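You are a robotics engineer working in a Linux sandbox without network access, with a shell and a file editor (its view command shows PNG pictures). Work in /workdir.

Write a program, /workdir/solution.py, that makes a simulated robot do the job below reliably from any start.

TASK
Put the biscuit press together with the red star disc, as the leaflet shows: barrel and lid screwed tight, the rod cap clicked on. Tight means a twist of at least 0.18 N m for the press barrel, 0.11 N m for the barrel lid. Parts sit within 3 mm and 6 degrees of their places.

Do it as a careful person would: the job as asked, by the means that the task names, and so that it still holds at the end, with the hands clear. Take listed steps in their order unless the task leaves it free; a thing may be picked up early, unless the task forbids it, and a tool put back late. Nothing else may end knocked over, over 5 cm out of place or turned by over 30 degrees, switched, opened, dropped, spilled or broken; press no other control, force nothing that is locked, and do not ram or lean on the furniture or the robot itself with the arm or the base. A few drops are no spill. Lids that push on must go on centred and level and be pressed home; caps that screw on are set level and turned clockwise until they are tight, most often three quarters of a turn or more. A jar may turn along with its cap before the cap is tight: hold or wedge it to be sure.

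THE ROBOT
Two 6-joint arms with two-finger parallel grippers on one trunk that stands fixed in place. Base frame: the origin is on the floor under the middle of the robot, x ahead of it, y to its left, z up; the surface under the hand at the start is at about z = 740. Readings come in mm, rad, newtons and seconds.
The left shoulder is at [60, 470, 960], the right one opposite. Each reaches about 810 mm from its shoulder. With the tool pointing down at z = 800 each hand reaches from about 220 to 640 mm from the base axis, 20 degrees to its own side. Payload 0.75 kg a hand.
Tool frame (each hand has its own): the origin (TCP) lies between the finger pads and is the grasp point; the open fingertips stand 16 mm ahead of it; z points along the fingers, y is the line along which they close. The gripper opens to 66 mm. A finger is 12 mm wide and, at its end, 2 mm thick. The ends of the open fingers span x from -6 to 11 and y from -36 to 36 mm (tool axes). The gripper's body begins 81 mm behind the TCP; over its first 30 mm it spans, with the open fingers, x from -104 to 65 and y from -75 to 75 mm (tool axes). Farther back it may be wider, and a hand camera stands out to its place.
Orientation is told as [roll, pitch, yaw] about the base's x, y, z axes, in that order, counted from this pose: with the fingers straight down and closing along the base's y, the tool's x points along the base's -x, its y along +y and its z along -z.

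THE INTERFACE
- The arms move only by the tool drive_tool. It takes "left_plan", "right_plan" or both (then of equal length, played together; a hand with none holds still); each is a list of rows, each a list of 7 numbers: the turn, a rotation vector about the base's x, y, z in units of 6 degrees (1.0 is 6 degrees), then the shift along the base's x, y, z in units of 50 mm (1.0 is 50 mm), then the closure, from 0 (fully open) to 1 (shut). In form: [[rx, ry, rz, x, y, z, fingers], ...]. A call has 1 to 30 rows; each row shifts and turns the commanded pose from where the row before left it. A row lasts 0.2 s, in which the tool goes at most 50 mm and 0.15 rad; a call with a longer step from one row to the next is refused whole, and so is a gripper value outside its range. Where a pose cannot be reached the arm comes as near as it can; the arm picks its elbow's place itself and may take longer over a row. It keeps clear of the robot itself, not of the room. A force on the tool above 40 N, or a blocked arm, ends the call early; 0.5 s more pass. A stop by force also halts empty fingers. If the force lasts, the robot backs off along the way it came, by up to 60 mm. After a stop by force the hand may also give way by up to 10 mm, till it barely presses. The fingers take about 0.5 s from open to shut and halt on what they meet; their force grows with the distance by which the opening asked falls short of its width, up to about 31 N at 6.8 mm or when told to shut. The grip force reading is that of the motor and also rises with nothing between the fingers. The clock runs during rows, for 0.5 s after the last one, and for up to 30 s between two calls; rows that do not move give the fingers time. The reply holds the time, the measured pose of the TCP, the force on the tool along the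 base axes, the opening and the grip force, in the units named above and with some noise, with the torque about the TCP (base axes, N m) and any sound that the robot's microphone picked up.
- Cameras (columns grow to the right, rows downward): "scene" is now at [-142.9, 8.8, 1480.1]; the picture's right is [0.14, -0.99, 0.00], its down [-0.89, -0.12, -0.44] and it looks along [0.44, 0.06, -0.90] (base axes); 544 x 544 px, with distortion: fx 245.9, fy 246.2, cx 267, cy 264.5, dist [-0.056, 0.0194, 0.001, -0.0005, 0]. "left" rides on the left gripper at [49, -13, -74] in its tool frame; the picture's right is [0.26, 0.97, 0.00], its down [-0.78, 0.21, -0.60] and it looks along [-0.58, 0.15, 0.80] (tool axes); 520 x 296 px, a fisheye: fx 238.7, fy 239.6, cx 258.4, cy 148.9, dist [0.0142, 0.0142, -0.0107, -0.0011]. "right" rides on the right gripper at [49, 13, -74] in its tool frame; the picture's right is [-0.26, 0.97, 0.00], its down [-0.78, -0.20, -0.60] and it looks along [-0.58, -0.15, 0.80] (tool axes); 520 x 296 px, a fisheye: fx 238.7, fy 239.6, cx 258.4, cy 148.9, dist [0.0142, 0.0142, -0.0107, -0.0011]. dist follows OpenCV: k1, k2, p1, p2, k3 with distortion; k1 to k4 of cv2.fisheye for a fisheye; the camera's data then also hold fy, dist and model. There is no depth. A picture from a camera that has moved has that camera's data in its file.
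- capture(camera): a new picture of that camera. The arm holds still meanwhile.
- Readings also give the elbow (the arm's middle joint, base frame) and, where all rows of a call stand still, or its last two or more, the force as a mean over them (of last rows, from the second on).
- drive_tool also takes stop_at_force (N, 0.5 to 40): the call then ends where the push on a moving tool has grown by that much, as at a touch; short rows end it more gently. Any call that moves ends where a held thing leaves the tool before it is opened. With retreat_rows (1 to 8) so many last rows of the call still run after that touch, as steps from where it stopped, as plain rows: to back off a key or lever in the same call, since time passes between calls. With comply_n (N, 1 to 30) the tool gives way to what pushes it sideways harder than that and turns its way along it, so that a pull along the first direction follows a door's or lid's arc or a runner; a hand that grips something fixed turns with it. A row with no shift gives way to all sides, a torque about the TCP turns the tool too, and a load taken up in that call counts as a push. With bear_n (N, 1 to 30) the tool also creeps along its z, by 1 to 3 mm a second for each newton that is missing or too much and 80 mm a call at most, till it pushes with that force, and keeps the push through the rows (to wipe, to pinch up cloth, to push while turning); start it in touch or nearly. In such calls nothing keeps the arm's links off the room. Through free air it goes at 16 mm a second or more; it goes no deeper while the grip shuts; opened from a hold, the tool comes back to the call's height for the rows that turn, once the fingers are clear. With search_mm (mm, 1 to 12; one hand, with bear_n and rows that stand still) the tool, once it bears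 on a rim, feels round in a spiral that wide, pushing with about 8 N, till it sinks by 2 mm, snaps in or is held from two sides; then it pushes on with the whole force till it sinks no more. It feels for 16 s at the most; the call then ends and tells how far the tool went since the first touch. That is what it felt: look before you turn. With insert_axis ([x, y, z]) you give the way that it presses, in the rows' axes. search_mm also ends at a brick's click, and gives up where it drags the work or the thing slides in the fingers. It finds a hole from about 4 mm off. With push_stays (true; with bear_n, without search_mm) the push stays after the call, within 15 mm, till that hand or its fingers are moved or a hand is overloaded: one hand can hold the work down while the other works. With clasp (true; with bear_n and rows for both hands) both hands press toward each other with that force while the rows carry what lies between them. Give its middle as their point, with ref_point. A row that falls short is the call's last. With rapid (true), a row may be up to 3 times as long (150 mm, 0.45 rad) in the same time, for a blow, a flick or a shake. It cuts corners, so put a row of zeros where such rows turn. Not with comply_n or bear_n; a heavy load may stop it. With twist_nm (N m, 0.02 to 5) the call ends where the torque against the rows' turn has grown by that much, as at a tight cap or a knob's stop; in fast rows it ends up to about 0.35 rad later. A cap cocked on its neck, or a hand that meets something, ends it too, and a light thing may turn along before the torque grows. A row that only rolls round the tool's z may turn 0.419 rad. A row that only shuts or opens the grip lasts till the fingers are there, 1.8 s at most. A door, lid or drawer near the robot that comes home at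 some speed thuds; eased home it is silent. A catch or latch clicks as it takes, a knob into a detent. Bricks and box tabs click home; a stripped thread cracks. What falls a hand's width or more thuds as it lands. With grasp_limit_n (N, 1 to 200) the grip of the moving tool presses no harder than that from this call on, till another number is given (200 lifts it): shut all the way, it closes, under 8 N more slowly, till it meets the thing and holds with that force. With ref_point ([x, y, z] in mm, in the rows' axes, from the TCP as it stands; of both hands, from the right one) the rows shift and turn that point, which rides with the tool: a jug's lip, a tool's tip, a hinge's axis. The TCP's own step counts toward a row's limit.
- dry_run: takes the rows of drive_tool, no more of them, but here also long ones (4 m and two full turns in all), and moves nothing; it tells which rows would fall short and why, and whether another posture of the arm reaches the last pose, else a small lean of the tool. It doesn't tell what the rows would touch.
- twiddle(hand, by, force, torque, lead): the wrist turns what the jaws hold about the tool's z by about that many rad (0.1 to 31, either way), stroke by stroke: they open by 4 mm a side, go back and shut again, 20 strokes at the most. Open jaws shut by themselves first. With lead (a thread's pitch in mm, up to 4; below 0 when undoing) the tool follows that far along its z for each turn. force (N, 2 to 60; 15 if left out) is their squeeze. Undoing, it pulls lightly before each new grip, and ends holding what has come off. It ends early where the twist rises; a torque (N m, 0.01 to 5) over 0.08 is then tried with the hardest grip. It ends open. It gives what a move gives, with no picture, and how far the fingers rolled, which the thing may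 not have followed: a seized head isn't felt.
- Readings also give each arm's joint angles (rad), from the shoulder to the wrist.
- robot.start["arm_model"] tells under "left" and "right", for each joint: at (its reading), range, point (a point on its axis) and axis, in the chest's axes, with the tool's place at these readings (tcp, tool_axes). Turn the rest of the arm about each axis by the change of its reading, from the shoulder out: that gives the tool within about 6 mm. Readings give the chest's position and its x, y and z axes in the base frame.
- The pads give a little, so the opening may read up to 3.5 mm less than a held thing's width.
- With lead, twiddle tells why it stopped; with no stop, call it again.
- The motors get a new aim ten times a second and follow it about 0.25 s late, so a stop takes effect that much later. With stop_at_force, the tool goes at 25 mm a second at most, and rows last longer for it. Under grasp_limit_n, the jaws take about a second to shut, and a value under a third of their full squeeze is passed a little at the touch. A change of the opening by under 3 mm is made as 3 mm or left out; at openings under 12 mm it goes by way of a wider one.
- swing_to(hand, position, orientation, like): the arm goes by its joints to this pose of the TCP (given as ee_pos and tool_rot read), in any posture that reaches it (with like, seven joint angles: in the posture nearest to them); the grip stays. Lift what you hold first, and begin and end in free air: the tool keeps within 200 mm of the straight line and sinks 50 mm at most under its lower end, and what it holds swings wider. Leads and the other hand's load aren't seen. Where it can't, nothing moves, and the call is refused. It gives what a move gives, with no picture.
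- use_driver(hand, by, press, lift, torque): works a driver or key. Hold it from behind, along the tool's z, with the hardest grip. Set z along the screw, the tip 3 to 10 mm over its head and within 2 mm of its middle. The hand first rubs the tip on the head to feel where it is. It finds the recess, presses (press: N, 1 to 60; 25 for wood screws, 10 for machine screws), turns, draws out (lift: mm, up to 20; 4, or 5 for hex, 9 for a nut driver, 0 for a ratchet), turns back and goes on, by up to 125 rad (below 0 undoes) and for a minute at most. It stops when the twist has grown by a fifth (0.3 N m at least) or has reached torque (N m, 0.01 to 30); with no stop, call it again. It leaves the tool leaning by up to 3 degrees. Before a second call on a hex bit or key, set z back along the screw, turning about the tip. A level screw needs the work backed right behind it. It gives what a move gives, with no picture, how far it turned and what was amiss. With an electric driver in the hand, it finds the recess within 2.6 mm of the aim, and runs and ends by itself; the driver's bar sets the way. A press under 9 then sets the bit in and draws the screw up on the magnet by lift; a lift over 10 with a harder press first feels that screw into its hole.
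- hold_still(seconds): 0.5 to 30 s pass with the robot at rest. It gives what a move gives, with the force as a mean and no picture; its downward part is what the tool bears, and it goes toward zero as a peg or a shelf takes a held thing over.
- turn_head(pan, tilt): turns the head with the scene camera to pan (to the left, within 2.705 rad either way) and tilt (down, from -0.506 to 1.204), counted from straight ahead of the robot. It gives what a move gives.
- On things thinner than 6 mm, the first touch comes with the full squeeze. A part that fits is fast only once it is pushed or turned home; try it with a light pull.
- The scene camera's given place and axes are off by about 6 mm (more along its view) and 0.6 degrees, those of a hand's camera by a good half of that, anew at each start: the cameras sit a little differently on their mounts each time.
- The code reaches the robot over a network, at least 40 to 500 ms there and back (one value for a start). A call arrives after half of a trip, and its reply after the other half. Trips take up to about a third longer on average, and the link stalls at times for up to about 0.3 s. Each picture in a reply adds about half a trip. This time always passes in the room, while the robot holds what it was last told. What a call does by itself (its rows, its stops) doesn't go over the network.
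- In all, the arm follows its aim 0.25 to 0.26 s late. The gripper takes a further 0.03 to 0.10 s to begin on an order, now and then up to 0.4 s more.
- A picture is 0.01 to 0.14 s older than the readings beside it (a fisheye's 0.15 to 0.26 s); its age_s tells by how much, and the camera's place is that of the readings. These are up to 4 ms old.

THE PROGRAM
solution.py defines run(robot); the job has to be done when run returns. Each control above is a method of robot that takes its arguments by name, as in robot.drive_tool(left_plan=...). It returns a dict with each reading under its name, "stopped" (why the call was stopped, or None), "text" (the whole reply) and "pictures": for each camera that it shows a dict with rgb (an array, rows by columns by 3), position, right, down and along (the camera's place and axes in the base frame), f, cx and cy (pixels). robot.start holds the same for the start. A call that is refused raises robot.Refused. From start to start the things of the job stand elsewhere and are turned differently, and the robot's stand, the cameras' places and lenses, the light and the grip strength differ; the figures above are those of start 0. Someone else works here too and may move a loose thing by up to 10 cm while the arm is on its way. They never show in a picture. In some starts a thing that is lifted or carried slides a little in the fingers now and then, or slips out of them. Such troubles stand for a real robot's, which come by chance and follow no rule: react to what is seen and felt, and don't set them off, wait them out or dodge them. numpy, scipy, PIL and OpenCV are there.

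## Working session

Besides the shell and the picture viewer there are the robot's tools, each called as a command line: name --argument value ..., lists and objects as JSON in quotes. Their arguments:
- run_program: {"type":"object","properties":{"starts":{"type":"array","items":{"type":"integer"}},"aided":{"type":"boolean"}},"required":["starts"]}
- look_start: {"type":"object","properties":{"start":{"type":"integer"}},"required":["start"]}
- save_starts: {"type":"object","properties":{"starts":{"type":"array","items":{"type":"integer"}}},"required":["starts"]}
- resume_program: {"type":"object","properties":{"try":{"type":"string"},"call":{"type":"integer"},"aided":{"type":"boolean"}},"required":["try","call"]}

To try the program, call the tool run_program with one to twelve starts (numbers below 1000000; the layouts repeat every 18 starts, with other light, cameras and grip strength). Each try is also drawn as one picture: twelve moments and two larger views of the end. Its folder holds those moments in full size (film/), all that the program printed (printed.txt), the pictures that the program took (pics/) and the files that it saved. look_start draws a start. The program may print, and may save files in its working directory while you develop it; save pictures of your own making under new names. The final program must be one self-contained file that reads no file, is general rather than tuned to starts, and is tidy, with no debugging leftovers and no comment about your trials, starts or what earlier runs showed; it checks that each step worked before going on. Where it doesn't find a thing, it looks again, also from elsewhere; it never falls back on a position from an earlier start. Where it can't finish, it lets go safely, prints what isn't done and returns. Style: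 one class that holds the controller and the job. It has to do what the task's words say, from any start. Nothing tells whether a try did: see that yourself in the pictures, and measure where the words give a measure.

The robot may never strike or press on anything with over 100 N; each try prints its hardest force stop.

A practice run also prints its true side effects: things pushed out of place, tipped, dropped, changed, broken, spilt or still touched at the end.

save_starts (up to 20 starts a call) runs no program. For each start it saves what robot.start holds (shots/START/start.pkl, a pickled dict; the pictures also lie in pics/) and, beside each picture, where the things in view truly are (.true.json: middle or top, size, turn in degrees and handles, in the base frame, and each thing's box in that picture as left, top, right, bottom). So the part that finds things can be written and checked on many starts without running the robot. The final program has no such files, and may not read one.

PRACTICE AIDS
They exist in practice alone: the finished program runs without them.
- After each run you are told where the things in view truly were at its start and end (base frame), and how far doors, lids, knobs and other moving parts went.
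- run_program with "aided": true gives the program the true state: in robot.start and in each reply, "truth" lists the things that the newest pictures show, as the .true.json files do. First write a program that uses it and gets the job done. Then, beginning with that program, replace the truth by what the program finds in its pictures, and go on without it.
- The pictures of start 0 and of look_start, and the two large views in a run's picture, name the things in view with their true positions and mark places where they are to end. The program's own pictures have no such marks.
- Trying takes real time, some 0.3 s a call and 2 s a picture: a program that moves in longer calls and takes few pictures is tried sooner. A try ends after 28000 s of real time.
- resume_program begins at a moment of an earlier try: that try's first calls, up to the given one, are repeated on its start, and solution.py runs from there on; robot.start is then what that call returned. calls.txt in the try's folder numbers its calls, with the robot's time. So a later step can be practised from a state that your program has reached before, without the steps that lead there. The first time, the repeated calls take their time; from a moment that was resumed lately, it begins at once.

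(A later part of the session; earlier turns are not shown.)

```bash
cd /workdir && cat src/a_head.py src/b_shapes.py
```

```text
"""Assembles the biscuit press with two soft-jointed arms and their hand cameras."""
from itertools import chain, product
from types import SimpleNamespace as Record

import cv2
import numpy as np
from scipy.spatial import ConvexHull
from scipy.spatial.transform import Rotation

HANDS = ("left", "right")
OTHER = {"left": "right", "right": "left"}
UP = np.array([0.0, 0.0, 1.0])
DEG = np.pi / 180
TABLE_Z = 740.0
BOARD_Z = 748.0
OPEN = 66.0
HOVER = 2.5  # how high a part is lined up over a mouth
STROKE = 2.6  # how far the wrist rolls either way
PLATE_X, PLATE_Z = 175.0, 846.0  # the front edge of the plate that carries the arms

# Arm geometry (mm, rad). Joints: waist, shoulder, elbow, forearm roll, wrist pitch, wrist roll.
UPPER_ARM, FOREARM, HAND_LENGTH, UPPER_ARM_RISE = 305.84, 300.0, 199.74, 1.3748
JOINT_LOW = np.array([-3.054, -1.815, 0.035, -3.054, -1.832, -3.054])
JOINT_HIGH = np.array([3.054, 1.221, 3.106, 3.054, 2.199, 3.054])
ZERO_ERROR = np.array([0.9, 0.9, 1.1, 2.5, 2.5, 2.5]) * DEG
JOINT_DRIFT = np.array([0.08, 0.2, 0.2, 0.3, 0.3, 0.2]) * DEG
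SAG = np.array([0.0, -0.015, -0.008, 0.0, 0.001, 0.0])
STIFFNESS = np.array([100.0, 170.0, 230.0, 30.0, 60.0, 15.0])  # N m / rad
TOOL_DOWN = np.diag([-1.0, 1.0, -1.0])
END_TO_TOOL = np.array([[0.0, 0.0, 1.0], [0.0, 1.0, 0.0], [-1.0, 0.0, 0.0]])

LEAST_SCORE, GOOD_SCORE = 0.28, 0.4  # the share of a model's edge points that find an edge
MANY_POINTS = 80  # a fit with fewer edge points can't show that a part has moved
LEAST_EVIDENCE, GOOD_EVIDENCE, SURE_EVIDENCE = 0.3, 0.42, 0.5
ATTEMPTS = 8


def unit(v):
    v = np.asarray(v, float)
    return v / (np.linalg.norm(v, axis=-1, keepdims=True) + 1e-12)


def turn(vector):
    return Rotation.from_rotvec(vector).as_matrix()


def turn_vector(matrix):
    return Rotation.from_matrix(matrix).as_rotvec()


def pose(rotation=np.eye(3), position=(0.0, 0.0, 0.0)):
    """Homogeneous transforms; both arguments may be stacks."""
    shape = np.broadcast_shapes(np.shape(rotation)[:-2], np.shape(position)[:-1])
    result = np.zeros(shape + (4, 4))
    result[..., :3, :3], result[..., :3, 3], result[..., 3, 3] = rotation, position, 1.0
    return result


def shift(x=0.0, y=0.0, z=0.0):
    return pose(position=(x, y, z))


def nudge(delta):
    """The transform of a small shift and turn, given as six numbers."""
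    return pose(turn(delta[3:]), delta[:3])


def difference(a, b):
    """The six numbers that nudge pose a onto pose b."""
    gap = inverse(a) @ b
    return np.r_[gap[:3, 3], turn_vector(gap[:3, :3])]


def with_noise(information, covariance):
    """The information that is left of a measurement once noise is added to it."""
    return np.linalg.solve(np.eye(len(covariance)) + information @ covariance, information)


def inverse(transform):
    back = np.swapaxes(transform[..., :3, :3], -1, -2)
    return pose(back, -(back @ transform[..., :3, 3:])[..., 0])


def carry(transform, points):
    return points @ np.swapaxes(transform[..., :3, :3], -1, -2) + transform[..., None, :3, 3]


def adjoint(transform):
    rotation = transform[:3, :3]
    lever = np.cross(transform[:3, 3], rotation.T).T
    return np.block([[rotation, lever], [np.zeros((3, 3)), rotation]])


def align(a, b):
    """The shortest rotation that takes direction a to direction b."""
    normal = np.cross(a, b)
    if np.linalg.norm(normal) < 1e-9:
        normal = np.cross(a, [0.6, 0.8, 0.0]) * 1e-9
    return turn(unit(normal * 1e9) * np.arctan2(np.linalg.norm(normal), np.dot(a, b)))


def angle(a, b):
    return np.arccos(np.clip((unit(a) * unit(b)).sum(-1), -1, 1))


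def links(shoulder, q):
    """Elbow, wrist, tool pose and forearm axes for a stack of joint vectors."""
    q = np.asarray(q)
    upper = Rotation.from_euler("ZY", np.stack([q[..., 0], q[..., 1] - UPPER_ARM_RISE], -1))
    fore = Rotation.from_euler("ZY", np.stack([q[..., 0], q[..., 1] + q[..., 2] - np.pi / 2], -1))
    end = (fore * Rotation.from_euler("XYX", q[..., 3:])).as_matrix()
    fore = fore.as_matrix()
    elbow = shoulder + UPPER_ARM * upper.as_matrix()[..., 0]
    wrist = elbow + FOREARM * fore[..., 0]
    return elbow, wrist, pose(end @ END_TO_TOOL, wrist + HAND_LENGTH * end[..., 0]), fore


def forward(shoulder, q):
    return links(shoulder, q)[2]


def joint_twists(shoulder, q):
    """6 x 6: the tool's twist about the base origin for a turn of each joint."""
    elbow, wrist, tool, fore = links(shoulder, q)
    pitch = turn(fore[:, 0] * q[3]) @ fore[:, 1]
    axes = np.array([UP, fore[:, 1], fore[:, 1], fore[:, 0], pitch, tool[:3, 2]])
    points = np.array([shoulder, shoulder, elbow, wrist, wrist, wrist])
    return np.vstack([np.cross(points, axes).T, axes.T])


def solve_arm(shoulder, tool):
    """Both wrist postures (..., 2, 6) for a stack of tool poses; the elbow is up."""
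    arm = tool[..., :3, 3] - HAND_LENGTH * tool[..., :3, 2] - shoulder
    span = np.clip(np.linalg.norm(arm, axis=-1), 20, UPPER_ARM + FOREARM - 0.01)
    rise = np.arctan2(arm[..., 2], np.hypot(arm[..., 0], arm[..., 1]))
    upper = rise + np.arccos((span**2 + UPPER_ARM**2 - FOREARM**2) / (2 * span * UPPER_ARM))
    lower = rise - np.arccos((span**2 + FOREARM**2 - UPPER_ARM**2) / (2 * span * FOREARM))
    waist = np.arctan2(arm[..., 1], arm[..., 0])
    fore = Rotation.from_euler("ZY", np.stack([waist, -lower], -1).reshape(-1, 2)).as_matrix()
    fore = fore.reshape(waist.shape + (3, 3))
    m = np.swapaxes(fore, -1, -2) @ tool[..., :3, :3] @ END_TO_TOOL.T
    big = [waist, UPPER_ARM_RISE - upper, np.pi / 2 - UPPER_ARM_RISE + upper - lower]
    postures = [big + [np.arctan2(s * m[..., 1, 0], -s * m[..., 2, 0]),
                       s * np.arccos(np.clip(m[..., 0, 0], -1, 1)),
                       np.arctan2(s * m[..., 0, 1], s * m[..., 0, 2])] for s in (1, -1)]
    return np.stack([np.stack(p, -1) for p in postures], -2)


def dead_band(shoulder, q):
    """How far each joint's aim must lead it before friction lets it move."""
    elbow, wrist, tool, _ = links(shoulder, q)
    masses = 0.6 * elbow + 0.75 * wrist + 0.7 * (tool[..., :3, 3] - 110 * tool[..., :3, 2])
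    load = 9.81e-3 * np.linalg.norm((masses - 2.05 * shoulder)[..., :2], axis=-1)
    band = np.zeros(np.shape(q)) + [1.9, 4.5, 6.3, 1.8, 2.6, 1.0]
    band[..., 1] += 2.1 * load
    return band * 1e-3


# The hand in its own frame. A finger's y counts from half the opening.
FINGER = np.array([(-1.3, 0, 16.5), (8.4, 0, 16.5), (-1.3, 2, 16.5), (8.4, 2, 16.5),
                   (-28, 7, -58), (27, 7, -58), (-28, 29, -58), (27, 33, -56),
                   (-25, 7, -74), (25, 7, -74), (-25, 28, -74), (25, 28, -74)], float)
FINGER_EDGES = np.array([[(8.14, 1.93, 17.5), (16.81, 19.76, -25)],
                         [(-1.17, 0.15, 15), (-21.67, 5.79, -42)]])
HAND_BOXES = np.array([[(-25, -76, -105), (25, 76, -72)], [(25, -24, -90), (66, 24, -68)],
                       [(-118, -24, -152), (-25, 24, -95)], [(-42, -42, -245), (42, 42, -105)]], float)
CAMERA_MOUNTS = {
    hand: pose(Rotation.from_matrix(np.array([[-0.2558 * s, 0.9667, 0.0], [-0.7758, -0.2052 * s, -0.5967],
                                              [-0.5768, -0.1527 * s, 0.8025]]).T).as_matrix(),
               (48.56, 12.85 * s, -74.0))
    for hand, s in zip(HANDS, (-1, 1))}

# All parts are turned shapes: (radius, height, whether the corner shows as an edge), anticlockwise.
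FOOT = [(0, 0, 0), (42, 0, 1), (42, 2.5, 1), (27.5, 16.5, 1), (27.5, 40, 1), (24.5, 40, 1), (24.5, 30, 0),
        (23.2, 30, 0), (23.2, 82.6, 1), (25.5, 82.6, 1), (25.5, 109.8, 1), (23.2, 109.8, 1)]
PROFILES = {name: np.array(corners, float) for name, corners in {
    "ring": [(19, 0, 0), (42, 0, 1), (42, 2.5, 1), (27.5, 16.5, 1), (27.5, 40, 1), (24.5, 40, 1),
             (24.5, 18.2, 1), (19, 15.7, 1)],
    "disc": [(0, 0, 0), (22.9, 0.5, 1), (22.7, 7.8, 1), (0, 8, 0)],
    "barrel": [(20.7, 0, 1), (23.2, 0, 1), (23.2, 54.6, 1), (25.5, 54.6, 1), (25.5, 81.8, 1),
               (23.2, 81.8, 1), (23.2, 100, 1), (20.7, 100, 1)],
    "piston": [(0, 0, 0), (20, 0, 1), (20, 13, 1), (11, 13, 1), (11, 38, 1), (7.7, 38, 1), (5, 35.4, 1),
               (5, 10, 0), (0, 10, 0)],
    "rod": [(0, 0, 0), (5, 0, 1), (5, 125.5, 1), (3.3, 125.5, 1), (3.3, 159, 1), (0, 159, 0)],
    "socket": [(5.5, 0, 0), (11, 0, 1), (11, 30, 1), (5.5, 30, 0)],
    "racked rod": [(0, 0, 0), (11, 0, 1), (11, 30, 1), (5, 30, 0), (5, 125.5, 1), (3.3, 125.5, 1), (3.3, 159, 1),
                   (0, 159, 0)],
    "lid": [(24.5, 0, 1), (27.5, 0, 1), (27.5, 20, 1), (5.4, 20, 1), (5.4, 16, 0), (24.5, 16, 0)],
    "grip": [(3.6, 0, 1), (19, 0, 1), (23, 4, 1), (23, 20, 1), (19, 24, 1), (3.6, 24, 1)],
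    "cap": [(3.6, 0, 0), (10, 0, 1), (10, 15, 1), (9, 16, 1), (0, 16, 0), (0, 10, 0), (3.6, 10, 0)],
    "open press": FOOT + [(23.2, 128, 1), (20.7, 128, 1), (20.7, 28, 0), (0, 28, 0)],
    "closed press": FOOT + [(23.2, 116, 0), (27.5, 116, 1), (27.5, 136, 1), (5.4, 136, 1), (5.4, 28, 0), (0, 28, 0)],
    "plunger": [(0, 0, 0), (5, 0, 1), (5, 126, 0), (19, 126, 1), (23, 130, 1), (23, 146, 1), (19, 150, 1),
                (3.3, 150, 1), (3.3, 159, 1), (0, 159, 0)],
}.items()}
PROFILES["blue disc"] = PROFILES["yellow disc"] = PROFILES["disc"]
RADIUS = {name: profile[:, 0].max() for name, profile in PROFILES.items()}
HEIGHT = {name: profile[:, 1].max() for name, profile in PROFILES.items()}


def box_corners(box):
    return np.array([(x, y, z) for x in box[:, 0] for y in box[:, 1] for z in box[:, 2]])


def hand_pieces(width):
    """The corners of the convex pieces of a hand, the two fingers first."""
    finger = FINGER + (0, width / 2, 0)
    return [finger, finger * (1, -1, 1)] + [box_corners(box) for box in HAND_BOXES]


def outline(profile, eye, pitch):
    """Points, tangents and outward normals along a part's rims and contours, `pitch` rad apart as seen from eye."""
    corners = profile[:, :2]
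    sides = np.roll(corners, -1, axis=0) - corners
    facing = unit(sides[:, ::-1] * (1, -1))
    rows = []
    for i, (r, z, shows) in enumerate(profile):
        if shows:
            spacing = pitch * max(np.linalg.norm(eye - z * UP), 40)
            around = np.linspace(0, 2 * np.pi, max(12, int(2 * np.pi * r / spacing)), endpoint=False)
            normal = unit(facing[i] + facing[i - 1])
            rows += [(a, r, z, 0, 0, 1, *normal) for a in around]
        if sides[i, 1] > 1 and r > 0:
            cosine = (r - facing[i, 1] / facing[i, 0] * (eye[2] - z)) / (np.hypot(*eye[:2]) + 1e-6)
            if abs(cosine) < 1:
                count = max(1, int(angle(eye - z * UP, eye - (z + sides[i, 1]) * UP) / pitch))
                along = corners[i] + sides[i] * ((np.arange(count) + 0.5) / count)[:, None]
                for a in np.arctan2(eye[1], eye[0]) + np.arccos(cosine) * np.array([-1, 1]):
                    rows += [(a, *point, *unit(sides[i]), 0, *facing[i]) for point in along]
    a, r, z, dr, dz, da, nr, nz = np.array(rows).T[..., None]
    out, side = np.hstack([np.cos(a), np.sin(a), 0 * a]), np.hstack([-np.sin(a), np.cos(a), 0 * a])
    return r * out + z * UP, dr * out + dz * UP + da * side, nr * out + nz * UP


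def behind_part(profile, points, eye):
    """Which points (in the part's frame) the part hides from eye."""
    ray = (eye - points)[:, None]
    corners = profile[:, :2]
    sides = np.roll(corners, -1, axis=0) - corners
    climb = np.where(np.abs(ray[..., 2]) < 1e-3, 1e-3, ray[..., 2])
    first, rate = (corners[:, 1] - points[:, 2:]) / climb, sides[:, 1] / climb
    start = points[:, None, :2] + first[..., None] * ray[..., :2]
    step = rate[..., None] * ray[..., :2]
    a = (step**2).sum(-1) - sides[:, 0]**2 + 1e-12
    b = (start * step).sum(-1) - corners[:, 0] * sides[:, 0]
    square = b * b - a * ((start**2).sum(-1) - corners[:, 0]**2)
    along = (np.sqrt(np.abs(square)) * np.array([-1, 1])[:, None, None] - b) / a
    distance = first + along * rate
    return ((square > 0) & (along > 0) & (along < 1) & (distance > 0) & (distance < 1)).any((0, 2))


def behind_piece(corners, points, eye, margin):
    """Which points a convex piece, grown by margin, hides from eye."""
    planes = ConvexHull(corners).equations
    height = points @ planes[:, :3].T + planes[:, 3] - margin
    rate = (eye - points) @ planes[:, :3].T + 1e-12
    enter = np.where(rate < 0, -height / rate, 0).max(1, initial=0)
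    return enter < np.where(rate > 0, -height / rate, 1).min(1, initial=1)


def project(picture, points):
    """Pixels of points given in the camera's frame."""
    x, y, z = np.moveaxis(points, -1, 0)
    k = picture.dist
    if picture.model == "fisheye":
        r = np.hypot(x, y) + 1e-9
        off = np.arctan2(r, z)
        scale = off * np.polyval([*k[::-1], 1], off * off) / r
        u, v = x * scale, y * scale
    else:
        x, y = x / z, y / z
        r2 = x * x + y * y
        scale = np.polyval([k[4], k[1], k[0], 1], r2)
        u = x * scale + 2 * k[2] * x * y + k[3] * (r2 + 2 * x * x)
        v = y * scale + k[2] * (r2 + 2 * y * y) + 2 * k[3] * x * y
    return np.stack([u * picture.f + picture.cx, v * picture.fy + picture.cy], -1)


def sample(image, pixels, border=cv2.BORDER_REPLICATE):
    pixels = pixels.astype(np.float32)
    return cv2.remap(image, pixels[..., 0], pixels[..., 1], cv2.INTER_CUBIC, borderMode=border)


def in_picture(picture, pixels):
    size = np.array(picture.rgb.shape[1::-1])
    inside = ((pixels > 3) & (pixels < size - 4)).all(-1)
    return inside & (np.linalg.norm(pixels - (picture.cx, picture.cy), axis=-1) < 255)


def find_edges(image):
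    """A smoothed copy of an image, its thinned edges, and coarse and fine edge maps for 12 directions."""
    smooth = cv2.GaussianBlur(image.astype(np.float32), (0, 0), 0.7)
    toned = 20 * np.sqrt(smooth + 8)
    dx, dy = cv2.Sobel(toned, -1, 1, 0) / 8, cv2.Sobel(toned, -1, 0, 1) / 8
    xx, xy, yy = (dx * dx).sum(2), (dx * dy).sum(2), (dy * dy).sum(2)
    way = 0.5 * np.arctan2(2 * xy, xx - yy)
    power = 0.5 * (xx + yy + np.hypot(xx - yy, 2 * xy))
    rows, columns = np.indices(power.shape, dtype=np.float32)
    edges = power / (power + 49)
    for side in (-1, 1):
        edges *= power >= cv2.remap(power, columns + side * np.cos(way), rows + side * np.sin(way), 1)
    layers = [edges * np.exp(-(np.sin(way - k * np.pi / 12) / 0.28)**2 / 2) for k in range(12)]
    maps = [np.array([np.minimum(cv2.GaussianBlur(layer, (0, 0), width) * 2.5 * width, 1) for layer in layers])
            for width in (2.2, 1.0)]
    return {"smooth": smooth, "edges": edges, "maps": maps}


def develop(shot):
    """A picture with its given pose and its edges."""
    axes = Rotation.from_matrix(np.array([shot["right"], shot["down"], shot["along"]]).T)
    return Record(**shot, **find_edges(shot["rgb"]), given=pose(axes.as_matrix(), shot["position"]),
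                  red=None, filtered=False, classes=None)


def red_only(picture):
    """The picture as seen through a filter that leaves only the edges of red things."""
    if picture.red is None:
        redness = np.maximum(picture.rgb @ np.array([[0.7], [-1.4], [0.7]]) + 60, 50)
        picture.red = Record(**{**vars(picture), **find_edges(np.repeat(redness, 3, axis=2)), "filtered": True})
    return picture.red


def edge_candidates(picture, pixels, normals, reach):
    """Offsets and weights of the colour steps found along each normal."""
    steps = np.arange(-reach - 1, reach + 1.01, 0.25)
    line = pixels[:, None] + normals[:, None] * steps[:, None]
    across = normals[:, None, ::-1] * (1, -1)
    colours = sum(sample(picture.smooth, line + side * across) for side in (-1, 0, 1)) / 3
    slope = np.linalg.norm(colours[:, 4:] - colours[:, :-4], axis=2)
    before, here, after = slope[:, :-2], slope[:, 1:-1], slope[:, 2:]
    peak = (here > before) & (here >= after)
    offsets = steps[3:-3] + 0.125 * peak * (before - after) / np.minimum(before + after - 2 * here, -1e-6)
    return offsets, peak * here**2 / (here**2 + 12**2)


def skin(profile, spacing=7.0):
    """Points all over a part's surface."""
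    corners = profile[:, :2]
    rings = np.vstack([np.linspace(a, b, int(np.linalg.norm(b - a) / spacing) + 1, endpoint=False)
                       for a, b in zip(corners, np.roll(corners, -1, axis=0))])
    return np.array([(r * np.cos(a), r * np.sin(a), z) for r, z in rings
                     for a in np.linspace(0, 2 * np.pi, int(2 * np.pi * r / spacing) + 1, endpoint=False)])


def circle(radius, height):
    around = np.arange(12) * np.pi / 6
    return np.stack([radius * np.cos(around), radius * np.sin(around), 0 * around + height], -1)


def drum(radius, low, high):
    return np.vstack([circle(radius, low), circle(radius, high)])


def grasp_pose(hold, spin, lean):
    """Tool poses in a part's frame for a way of holding it."""
    spin, lean = np.broadcast_arrays(spin, lean)
    rotation = turn(spin[..., None] * UP) @ TOOL_DOWN @ turn(lean[..., None] * (0, 1, 0))
    return pose(rotation, hold.height * UP) @ shift(*-hold.point)


def spread_at(pivot, spread):
    """The covariance of a small move that is given by its six spreads in a frame `pivot`."""
    return adjoint(pivot) @ np.diag(np.square(spread)) @ adjoint(pivot).T


def slack(sideways, along, tilt, height=0.0):
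    """The covariance of a part's move: across and along its axis, and by degrees about a point on that axis."""
    return spread_at(shift(z=height), [sideways, sideways, along, tilt * DEG, tilt * DEG, 1e-3])


def free_play(name):
    return slack(1.5, 1.5, 2, HEIGHT.get(name, 0) / 2)


def ramp(values, zero, one):
    return np.clip((values - zero) / (one - zero), 0, 1)


def table_colour(picture):
    """The colour of the table, which is the greenest large thing in the work area."""
    pixels = project(picture, carry(inverse(picture.given), GROUND[30:250:3, 35:-35:3].reshape(-1, 3)))
    colours = sample(picture.smooth, pixels[in_picture(picture, pixels)][None])[0]
    colours = colours[colours[:, 1] > 0.4 * np.percentile(colours[:, 1], 80)]
    order = np.argsort(colours[:, 1] / (colours[:, 0] + 1))
    return np.median(colours[order[int(0.7 * len(order)):int(0.9 * len(order))]], 0)


def colour_classes(picture, table):
    """How much each pixel looks like each colour, judged against the table's."""
    r, g, b = np.moveaxis(np.log((picture.smooth + 4) / (table + 4)), -1, 0)
    warm, cold = r - g, b - g
    grey = ramp(warm, 0.02, 0.07) * ramp(warm, 0.45, 0.28) * ramp(cold, -0.01, 0.05)
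    yellow = ramp(cold + 0.8 * np.abs(warm), -0.06, -0.14) * ramp(g, -0.3, 0.0)
    dark = ramp(g, -0.8, -1.3)
    return {"table": ramp(np.hypot(warm, cold), 0.11, 0.06) * (1 - dark),
            "wood": ramp(warm, 0.03, 0.09) * ramp(cold, 0.0, -0.05) * (1 - dark),
            "metal": np.maximum(grey, dark), "white": grey * ramp(g, -0.3, 0.0), "hole": ramp(g, 0.25, -0.4),
            "black": np.maximum(grey * ramp(g, 0.0, -0.15), dark), "yellow": yellow,
            "red": ramp(warm, 0.45, 0.7) * ramp(cold, -0.35, -0.15),
            "teal": ramp(warm, -0.15, -0.3) * ramp(cold, 0.45, 0.3),
            "blue": ramp(cold, 0.3, 0.5) * ramp(warm, 0.0, -0.1),
            "brown": ramp(warm, 0.25, 0.38) * ramp(cold, -0.12, -0.25) * ramp(g, 0.15, -0.1)}


def cover(picture, pieces):
    """The mask of the pixels that convex pieces cover; their corners are given in the camera's frame."""
    mask = np.zeros(picture.rgb.shape[:2], np.uint8)
    for corners in pieces:
        points = np.linspace(corners[:, None], corners[None], 5).reshape(-1, 3)
        pixels = project(picture, points[points[:, 2] > 1]).round().astype(np.int32)
        if len(pixels):
            cv2.fillConvexPoly(mask, cv2.convexHull(pixels), 1)
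    return mask


def part_pieces(name, seen):
    corners = PROFILES[name][:, :2]
    return [carry(seen, np.vstack([circle(*a), circle(*b)])) for a, b in zip(corners, corners[1:]) if b[1] > a[1]]


def grown(mask, pixels):
    return cv2.dilate(mask, np.ones((2 * pixels + 1,) * 2, np.uint8))


def blur(plan, radius):
    return cv2.GaussianBlur(plan.astype(np.float32), (0, 0), radius / CELL)


def spacing_from(point):
    """How far each cell of the ground is from a point, seen from above."""
    return np.linalg.norm((GROUND - point)[..., :2], axis=-1)


def resting_axes(tilts):
    """Directions that a part's axis may have, for tilts from the vertical in degrees."""
    return [np.array([np.sin(tilt) * np.cos(a), np.sin(tilt) * np.sin(a), np.cos(tilt)])
            for tilt in np.array(tilts) * DEG
            for a in np.linspace(0, 2 * np.pi, 1 + int(13 * np.sin(tilt)), endpoint=False)]


def resting_poses(name, spot):
    """The ways in which a part can be put down at a spot."""
    poses = [] if name == "rod" else [shift(*spot)]
    if name in ("barrel", "rod"):
        poses += [pose(align(UP, axis), spot + RADIUS[name] * UP) @ shift(z=-HEIGHT[name] / 2)
                  for axis in unit(circle(1, 0))]
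    return poses


def perches(name):
    """The poses in which a part may have come to rest on the press; the disc may stand aslant in the ring."""
    poses = [shift(z=height) for height in np.arange(SEATS[name].low + 3, SEATS[name].entry + 8, 9)]
    if name == "disc":
        poses += [pose(align(UP, axis), 30 * UP - axis * (4, 4, 0)) @ shift(z=-4) for axis in resting_axes([32])]
    return poses


CELL = 2.0
GROUND = np.stack(np.broadcast_arrays(np.arange(200, 780, CELL)[:, None], np.arange(-520, 520, CELL), TABLE_Z), -1)
LEAFLET = np.array([(0, -210, 0), (0, 210, 0), (96.5, 210, 265), (96.5, -210, 265)])
SKINS = {name: skin(profile) for name, profile in PROFILES.items()}
SKINS["leaflet"] = np.vstack([np.linspace(np.linspace(*LEAFLET[:2], 43), np.linspace(*LEAFLET[:1:-1], 43), 29)
                              .reshape(-1, 3) + (depth, 0, 0) for depth in (-2, 30, 70)])

# How each part is spotted: the colour, radius and extent of a patch on it, and the tilts to try.
MARKS = {name: Record(colour=colour, radius=radius, low=low, high=high, tilts=tilts)
         for name, (colour, radius, low, high, tilts) in {
             "disc": ("red", 22, 0, 8, (0,)),
             "blue disc": ("blue", 22, 0, 8, (0,)),
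             "yellow disc": ("yellow", 22, 0, 8, (0,)),
             "barrel": ("teal", 19, 60, 77, (90, 0, 180)),
             "lid": ("teal", 26, 0, 20, (0, 18, 180)),
             "ring": ("metal", 30, 0, 36, (0,)),
             "piston": ("white", 16, 2, 22, (0, 22, 105, 180)),
             "racked rod": ("brown", 10, 0, 28, (0,)),
             "grip": ("wood", 21, 2, 24, (0, 26)),
             "cap": ("black", 9, 1, 15, (0, 28, 90)),
             "rod": ("metal", 4, 20, 120, (90, 0)),
             "open press": ("teal", 19, 88, 105, (0,)),
             "closed press": ("teal", 24, 116, 136, (0,)),
         }.items()}
AT_THE_START = list(MARKS)[:10]

SPINS = np.arange(0, 360, 15) * DEG
FLAT_LEANS = (-12, 0, -24, 12)
STEEP_LEANS = (0, -12, 12, -24, 24, -36, 36, -48, 48, -60, 60)
SIDE_LEANS = (-75, 75, -90, 90, -105, 105, -120, 120)


def way_to_hold(radius, height, point, standoff, leans):
    """The pads meet a radius at a height on the part's axis, at a point of the tool; the best lean is first."""
    return Record(radius=radius, height=height, point=np.array(point, float), standoff=standoff, leans=leans)


# The holds with which a part can be put in its place.
HOLDS = {
    "ring": [way_to_hold(27.5, 32, (3, 0, 6), 24, STEEP_LEANS)],
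    "disc": [way_to_hold(23, 5.2, (3.5, 0, 14.5), 12, (0, -8, 8))],
    "barrel": [way_to_hold(25.5, 64, (3, 0, 7), 40, (60, 50, -60, 72, -50, -72, 85, -85, -36, -24, -12, 0))],
    "piston": [way_to_hold(11, 31, (3, 0, 9), 22, FLAT_LEANS + SIDE_LEANS[:6])],
    "rod": [way_to_hold(3.3, 140, (3, 0, 6), 32, (12, 6, 0, 18, 24, -6, 32, -12, 40)),
            way_to_hold(3.3, 134, (3.5, 0, 13.5), 25, (-60, 60) + SIDE_LEANS[:4])],
    "lid": [way_to_hold(27.5, 14, (2, 0, 9), 20, FLAT_LEANS)],
    "grip": [way_to_hold(23, 14, (3, 0, 9), 24, FLAT_LEANS)],
    "cap": [way_to_hold(10, 10, (3, 0, 11), 18, FLAT_LEANS + (-62, 62) + SIDE_LEANS[:4])],
    "open press": [way_to_hold(25.5, 96, (3, 0, 7), 40, (-48, -60, 48, 60, -36, 36))],
    "closed press": [way_to_hold(27.5, 126, (3, 0, 7), 40, (-48, -60, 48, 60, -36, 36))],
}
SCREWING_HOLDS = {"barrel": way_to_hold(23.2, 88, (1.5, 0, 15), 24, (0,)),
                  "lid": way_to_hold(27.5, 10, (1.5, 0, 15), 22, (0,))}
FINGERTIPS = way_to_hold(10, 23, (3.5, 0, 16.5), 10, (0,))  # over the cap, to press on it
SPARE_HOLDS = {name: [way_to_hold(hold.radius, hold.height, hold.point, hold.standoff, STEEP_LEANS + SIDE_LEANS)
                      for hold in holds] for name, holds in HOLDS.items()}
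SPARE_HOLDS["barrel"] += [way_to_hold(23.2, height, (3, 0, 7), 40, SIDE_LEANS[:6]) for height in (42, 28, 16, 90)]

# Heights of each part's underside over the ring's foot: where it comes onto the press, the lowest that the
# hand takes it, and the range in which it sits; then the degrees by which it may lean there, and its play.
SEATS = {name: Record(entry=entry, end=end, low=low, high=high, lean=lean * DEG, play=play)
         for name, (entry, end, low, high, lean, play) in {
             "disc": (40, 37, 15, 25, 8, slack(0.4, 0.3, 0.6, 4)),
             "barrel": (40, 35, 25, 38, 8, slack(0.25, 0.3, 0.4, 6)),
             "piston": (128, 106, 25, 120, 9, slack(0.3, 0.8, 0.9, 6)),
             "rod": (150, 41, 37, 45, 4, slack(0.12, 0.4, 0.9, -7)),
             "lid": (200, 124, 113, 127.5, 8, slack(0.25, 0.3, 0.5, 6)),
             "grip": (200, 167, 163, 171.5, 8, slack(0.2, 0.4, 0.6, 12)),
             "cap": (200, 191, 187, 198, 8, slack(0.25, 0.4, 0.6, 8)),
         }.items()}
STANDING = slack(1.5, 0.07, 0.1)
BEARINGS = np.array([85, 40, 125]) * DEG  # from ahead toward its own side: where a hand watches from
SEARCH = [np.zeros(2)] * 2 + [np.sqrt(k) * np.array([np.cos(2.4 * k), np.sin(2.4 * k)]) for k in range(1, 8)]
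SURVEY = ((300, 230, -6), (340, 230, 14), (300, 70, 0), (370, 340, 12), (380, 80, 20), (300, 340, -10),
          (270, 140, -18), (430, 220, 28))
```

```bash
cd /workdir && cat src/c_est.py
```

```text
class PressAssembler:
    """The controller and the job.

    A Kalman filter holds the joints' zero errors, the cameras' mounts and the pose of every part.
    It is fed by fitting the parts' outlines to the edges in the hand cameras' pictures.
    """

    def __init__(self, robot):
        self.robot = robot
        self.random = np.random.default_rng(1)
        self.covariance = np.zeros((0, 0))
        self.arms, self.bodies = {}, {}
        self.bare_table, self.table_colours = None, {}
        self.base, self.base_placed, self.snapped = "ring", False, False
        for hand, side in zip(HANDS, (-1, 1)):
            start = robot.start
            self.arms[hand] = Record(
                shoulder=np.add(start["arm_model"][hand]["point"][1], start["chest position"]),
                signs=np.array([side, 1, 1, side, 1, side]), q=None, aim=None, bias=SAG.copy(),
                closure=0.0, hold=None, error=np.zeros(12), at=self.add_states(np.r_[ZERO_ERROR, JOINT_DRIFT]))
            self.put(hand + " camera", hand, CAMERA_MOUNTS[hand], np.diag([3.5] * 3 + [0.3 * DEG] * 3)**2)
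        self.read(robot.start)
        for arm in self.arms.values():
            arm.aim = arm.q

    # ---- Estimation

    def add_states(self, spread):
        first = len(self.covariance)
        self.covariance = np.pad(self.covariance, (0, len(spread)))
        self.covariance[first:, first:] = np.diag(np.square(spread))
        return slice(first, first + len(spread))

    def put(self, name, parent, local, doubt, play=None):
        """Forgets what was known of a body and sets it at a pose in its parent's frame.

        Its play is the covariance of a small move that it may make unnoticed.
        """
        at = self.bodies[name].at if name in self.bodies else self.add_states(np.zeros(6))
        self.covariance[at] = self.covariance[:, at] = 0
        self.bodies[name] = Record(parent=parent, local=local, at=at, evidence=0, views={},
                                   play=free_play(name) if play is None else play)
        self.loosen(name, doubt)

    def loosen(self, name, doubt):
        at = self.bodies[name].at
        self.covariance[at, at] += doubt

    def frame(self, name):
        """A frame's pose in the base frame, and its twist for a change of each state."""
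        twists = np.zeros((6, len(self.covariance)))
        if name is None:
            return np.eye(4), twists
        if name in HANDS:
            arm = self.arms[name]
            q = arm.q + arm.error[:6] + arm.error[6:]
            twists[:, arm.at] = np.tile(joint_twists(arm.shoulder, q), 2)
            return forward(arm.shoulder, q), twists
        body = self.bodies[name]
        parent, twists = self.frame(body.parent)
        twists[:, body.at] += adjoint(parent @ body.local)
        return parent @ body.local, twists

    def where(self, name):
        return self.frame(name)[0]

    def relative(self, name, reference):
        """A body's pose seen from another frame, and how each state shifts and turns it."""
        (body, body_twists), (origin, origin_twists) = self.frame(name), self.frame(reference)
        return inverse(origin) @ body, adjoint(inverse(body)) @ (body_twists - origin_twists)

    def attach(self, name, parent):
        """Lets a body ride on another frame from now on."""
        body = self.bodies[name]
        body.local, sensitivity = self.relative(name, parent)
        change = np.eye(len(self.covariance))
        change[body.at] = sensitivity
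        self.covariance = change @ self.covariance @ change.T
        body.parent = parent

    def merge(self, names, whole):
        """From now on some parts are one body, which has the frame of the first."""
        self.bodies[whole], *_ = [self.bodies.pop(name) for name in names]
        self.bodies[whole].views = {}
        for name in self.riders(names[0]):
            self.bodies[name].parent = whole
        if self.base in names:
            self.base = whole

    def riders(self, parent):
        return [name for name, body in self.bodies.items() if body.parent == parent and name in PROFILES]

    def stack(self):
        return [self.base] + self.riders(self.base)

    def middle(self, name):
        return carry(self.where(name), UP[None] * HEIGHT[name] / 2)[0]

    def correct(self, name, reference, measured, information):
        """Fuses a measurement of a body's pose in a reference frame."""
        total = np.zeros(len(self.covariance))
        for _ in range(3):
            expected, sensitivity = self.relative(name, reference)
            spread = self.covariance @ sensitivity.T
            gain = spread @ np.linalg.solve(np.eye(6) + information @ sensitivity @ spread, information)
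            step = gain @ (difference(expected, measured) + sensitivity @ total) - total
            total += step
            for arm in self.arms.values():
                arm.error += step[arm.at]
            for body in self.bodies.values():
                body.local = body.local @ nudge(step[body.at])
        self.covariance -= gain @ spread.T
        self.covariance = (self.covariance + self.covariance.T) / 2

    def read(self, reply):
        """Takes in a reply's readings; the finer tool pose sharpens the coarse joint angles."""
        self.reply = reply
        self.snapped |= "snap" in str(reply.get("heard"))
        for hand, arm in self.arms.items():
            q = np.delete(reply[hand + "_joint angles"], 2) * arm.signs
            tool = pose(Rotation.from_euler("xyz", reply[hand + "_tool_rot"]).as_matrix() @ TOOL_DOWN,
                        reply[hand + "_ee_pos"])
            q = self.refine_joints(hand, q, tool)
            if arm.q is not None:
                keep = np.ones(len(self.covariance))
                keep[arm.at][6:] = np.exp(-max(np.abs(q - arm.q).max() - 0.003, 0) / 1.2)
                arm.error *= keep[arm.at]
                self.covariance *= np.outer(keep, keep)
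                self.covariance[arm.at, arm.at][6:, 6:] += np.diag(JOINT_DRIFT**2 * (1 - keep[arm.at][6:]**2))
            arm.q, arm.width = q, reply[hand + "_width"]

    def refine_joints(self, hand, q, tool):
        shoulder = self.arms[hand].shoulder
        near = forward(shoulder, q)
        weights = np.array([1, 1, 1, 250, 250, 250])
        rates = weights[:, None] * (adjoint(inverse(near)) @ joint_twists(shoulder, q))
        gap = weights * difference(near, tool)
        return q + np.linalg.solve(rates.T @ rates + 2e3 * np.eye(6), rates.T @ gap)

    # ---- Vision

    def take_picture(self, hand, shot=None):
        picture = develop(shot or self.robot.capture(camera=hand)["pictures"][hand])
        arm = self.arms[hand]
        arm.q = self.refine_joints(hand, arm.q, picture.given @ inverse(CAMERA_MOUNTS[hand]))
        picture.hand, picture.camera = hand, hand + " camera"
        return picture

    def blockers(self, name, reference, hand=None):
        """The parts and the hands' pieces that may hide a part, in a reference frame."""
        origin = inverse(self.where(reference))
        parts = [(PROFILES[other], inverse(origin @ self.where(other)))
                 for other in self.bodies if other in PROFILES and other != name]
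        pieces = []
        for side, arm in self.arms.items():
            own = hand_pieces(arm.width)[:2 if side == hand else None]
            pieces += [(carry(origin @ self.where(side), corners), 1.2 if side == hand else 2.5)
                       for corners in own]
        return parts, pieces

    def model_edges(self, picture, name, seen, blockers):
        """The visible edge points of a body at pose `seen`: pixels, normals and pixel rates."""
        if name in PROFILES:
            eye = inverse(seen)[:3, 3]
            points, tangents, outward = outline(PROFILES[name], eye, 2 / picture.f)
            clear = ~behind_part(PROFILES[name], points + 0.2 * outward, eye)
            if picture.filtered:  # only the silhouette is left
                clear &= ~behind_part(PROFILES[name], points + 0.2 * outward, 2 * points - eye)
            points, tangents, outward = points[clear], tangents[clear], outward[clear]
        else:
            ends = np.stack([LEAFLET, np.roll(LEAFLET, 1, axis=0)], 1)
            if name in HANDS:
                ends = FINGER_EDGES + (0, self.arms[name].width / 2, 0)
                ends = np.concatenate([ends, ends * (1, -1, 1)])
            points = np.linspace(ends[:, 0], ends[:, 1], 62)[1:-1].reshape(-1, 3)
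            tangents, outward = np.tile(unit(ends[:, 1] - ends[:, 0]), (60, 1)), 0
        if name not in HANDS:
            lifted = carry(seen, points + 0.3 * outward)
            hidden = np.zeros(len(points), bool)
            for profile, into in blockers[0]:
                hidden |= behind_part(profile, carry(into, lifted), into[:3, 3])
            for corners, margin in blockers[1]:
                hidden |= behind_piece(corners, lifted, np.zeros(3), margin)
            points, tangents = points[~hidden], tangents[~hidden]
        pixels = project(picture, carry(seen, points))
        inside = in_picture(picture, pixels)
        points, tangents, pixels = points[inside], tangents[inside], pixels[inside]
        rates = np.stack([project(picture, carry(seen, points + 0.05 * axis)) - pixels
                          for axis in np.eye(3)], -1) / 0.05
        normals = unit((rates @ tangents[..., None])[..., 0])[:, ::-1] * (-1, 1)
        return pixels, normals, np.concatenate([rates, np.cross(points[:, None], rates)], -1)

    def search(self, picture, edges, covariance):
        """The few likely pose changes that lay the model's edges best on the picture's."""
        some = self.random.permutation(len(edges[0]))[:150]
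        pixels, normals, rates = (values[some] for values in edges)
        variances, axes = np.linalg.eigh(covariance)
        basis = axes * np.sqrt(np.maximum(variances, 0))
        rates = rates @ basis
        across = (normals[..., None] * rates).sum(1)
        local = np.linalg.cholesky(np.linalg.inv(across.T @ across / len(across) + 2 * np.eye(6)))
        layer = np.round(np.arctan2(normals[:, 1], normals[:, 0]) * 12 / np.pi).astype(int) % 12

        def merit(trials, level):
            maps = picture.maps[level]
            u, v = (np.clip(pixels[:, i] + trials @ rates[:, i].T + 0.5, 0, maps.shape[2 - i] - 1).astype(int)
                    for i in (0, 1))
            return maps[layer, v, u].mean(-1) - 0.004 * (trials**2).sum(-1)

        trials = 1.1 * self.random.normal(size=(4000, 6))
        trials[0] = 0
        trials = trials[np.argsort(-merit(trials, 0))[:30]]
        for level, size in ((0, 1.2), (0, 0.8), (0, 0.6), (1, 0.6), (1, 0.4), (1, 0.3)):
            near = trials[:, None] + size * self.random.normal(size=(len(trials), 30, 6)) @ local.T
            near[:, 0] = trials
            merits = merit(near, level)
            trials = near[np.arange(len(near)), merits.argmax(1)]
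        chosen = []
        for trial in trials[np.argsort(-merits.max(1))]:
            if all(np.abs(across @ (trial - other)).max() > 1.5 for other in chosen):
                chosen.append(trial)
        return [basis @ trial for trial in chosen[:3]]

    def match(self, picture, name, expected, covariance):
        """Fits a body to the picture near its expected pose; None if too little of it can show."""
        if name == "disc" and name not in self.riders(self.base):  # the ring mirrors its red
            picture = red_only(picture)
        blockers = self.blockers(name, picture.camera, picture.hand)
        edges = self.model_edges(picture, name, expected, blockers)
        if len(edges[0]) < 15:
            return None
        prior = np.linalg.inv(covariance)
        fits = []
        for change in self.search(picture, edges, covariance):
            seen = expected @ nudge(change)
            for reach in (3, 2, 2):
                pixels, normals, rates = self.model_edges(picture, name, seen, blockers)
                if len(pixels) < 15:
                    break
                rates = (normals[..., None] * rates).sum(1)
                offsets, weights = edge_candidates(picture, pixels, normals, reach)
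                pull, step = prior @ difference(seen, expected), np.zeros(6)
                for noise in np.geomspace(reach / 2.5, 0.5, 6):
                    votes = weights * np.exp(-((offsets - (rates @ step)[:, None]) / noise)**2 / 2)
                    trust = (votes.sum(1) + 0.15) * noise**2
                    information = (rates.T * votes.sum(1) / trust) @ rates
                    step = np.linalg.solve(information + prior,
                                           rates.T @ ((votes * offsets).sum(1) / trust) + pull)
                seen = seen @ nudge(step)
            else:
                away = difference(expected, seen)
                score = votes.max(1).sum() / (max(len(votes), 0.8 * len(edges[0])) + 8)
                fits.append(Record(pose=seen, information=information, score=score, count=len(votes), pixels=pixels,
                                   normals=normals, support=votes.max(1), merit=score - 0.004 * away @ prior @ away))
        return max(fits, key=lambda fit: fit.merit, default=None)

    def sight_edges(self, picture, name, size, turn_size):
        """Fits the straight edges of the open fingers or the leaflet, which are good to a shift and a turn."""
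        expected, sensitivity = self.relative(name, picture.camera)
        floor = np.diag([size] * 3 + [turn_size] * 3)**2
        fit = self.match(picture, name, expected, sensitivity @ self.covariance @ sensitivity.T + floor)
        self.last_fit = fit
        if fit and fit.score > 0.5 and fit.count > 50:
            self.correct(name, picture.camera, fit.pose, with_noise(fit.information, floor))

    def track(self, picture, name):
        """Fits a part where it is thought to be, and farther off only if it fits clearly better there."""
        body = self.bodies[name]
        expected, sensitivity = self.relative(name, picture.camera)
        doubt = sensitivity @ self.covariance @ sensitivity.T
        view = self.same_view(picture, name, expected)
        best, best_merit = None, -np.inf
        for size, handicap in ((0.3, 0), (1.2, 0.05), (4, 0.1)):
            fit = self.match(picture, name, expected, doubt + size**2 * body.play)
            if fit and fit.merit - handicap > best_merit and (best is None or fit.count >= MANY_POINTS):
                best, best_merit = fit, fit.merit - handicap
            if best is None or best.count < MANY_POINTS or best.score > (0.88 * view.score if view else 0.55):
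                break
        self.last_fit = best
        return best

    def same_view(self, picture, name, seen):
        """The last view of a part by this camera, if it was from about the same place."""
        view, eye = self.bodies[name].views.get(picture.hand), inverse(seen)[:3, 3]
        return view if view and np.linalg.norm(eye - view.eye) < 0.1 * np.linalg.norm(eye) else None

    def observe(self, picture, name):
        """Updates a part from a picture. False if it should show but doesn't, None if it can't show."""
        fit = self.track(picture, name)
        if fit and fit.score > LEAST_SCORE and self.fuse(picture, name, fit):
            return True
        return False if fit and fit.count > 60 else None

    def fuse(self, picture, name, fit):
        """Takes in a fit, unless it can't be right. One that comes as a surprise means that the part has strayed.

        A fit's errors stay the same as long as the viewpoint does, so they are states of the filter too.
        """
        body, image = self.bodies[name], f"{name} in the {picture.camera}"
        middle = adjoint(shift(z=HEIGHT[name] / 2))
        eye = inverse(fit.pose)[:3, 3]
        sight = eye - UP * HEIGHT[name] / 2
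        pixel = np.linalg.norm(sight) / picture.f
        noise = np.diag([0.2 * pixel] * 3 + [0.005 + 0.5 * pixel / max(RADIUS[name], HEIGHT[name] / 2)] * 3)**2
        noise[:3, :3] += np.outer(sight, sight) * (0.003 + 0.4 * pixel / max(RADIUS[name], 10))**2
        noise = middle @ noise @ middle.T + 2 * np.linalg.inv(fit.information + np.linalg.inv(4 * free_play(name)))
        if not self.same_view(picture, name, fit.pose):
            self.put(image, name, np.eye(4), noise)
            body.views[picture.hand] = Record(eye=eye, score=fit.score)
        view = body.views[picture.hand]
        view.score += 0.5 * (fit.score - view.score)
        information = with_noise(fit.information, 0.15 * noise)
        expected, sensitivity = self.relative(image, picture.camera)
        away, before = difference(expected, fit.pose), self.covariance.copy()
        for size in (0.3, 0.8, 2, 5, 12)[:None if fit.count >= MANY_POINTS else 2]:
            surprise = away @ with_noise(information, sensitivity @ self.covariance @ sensitivity.T) @ away
            fit.surprise = getattr(fit, 'surprise', surprise)
            if surprise < 25:
                self.correct(image, picture.camera, fit.pose, information)
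                return True
            self.loosen(name, size**2 * body.play)
        self.covariance = before
        return False

    def look(self, hand, names):
        picture = self.take_picture(hand)
        return {name: self.observe(picture, name) for name in names}
```

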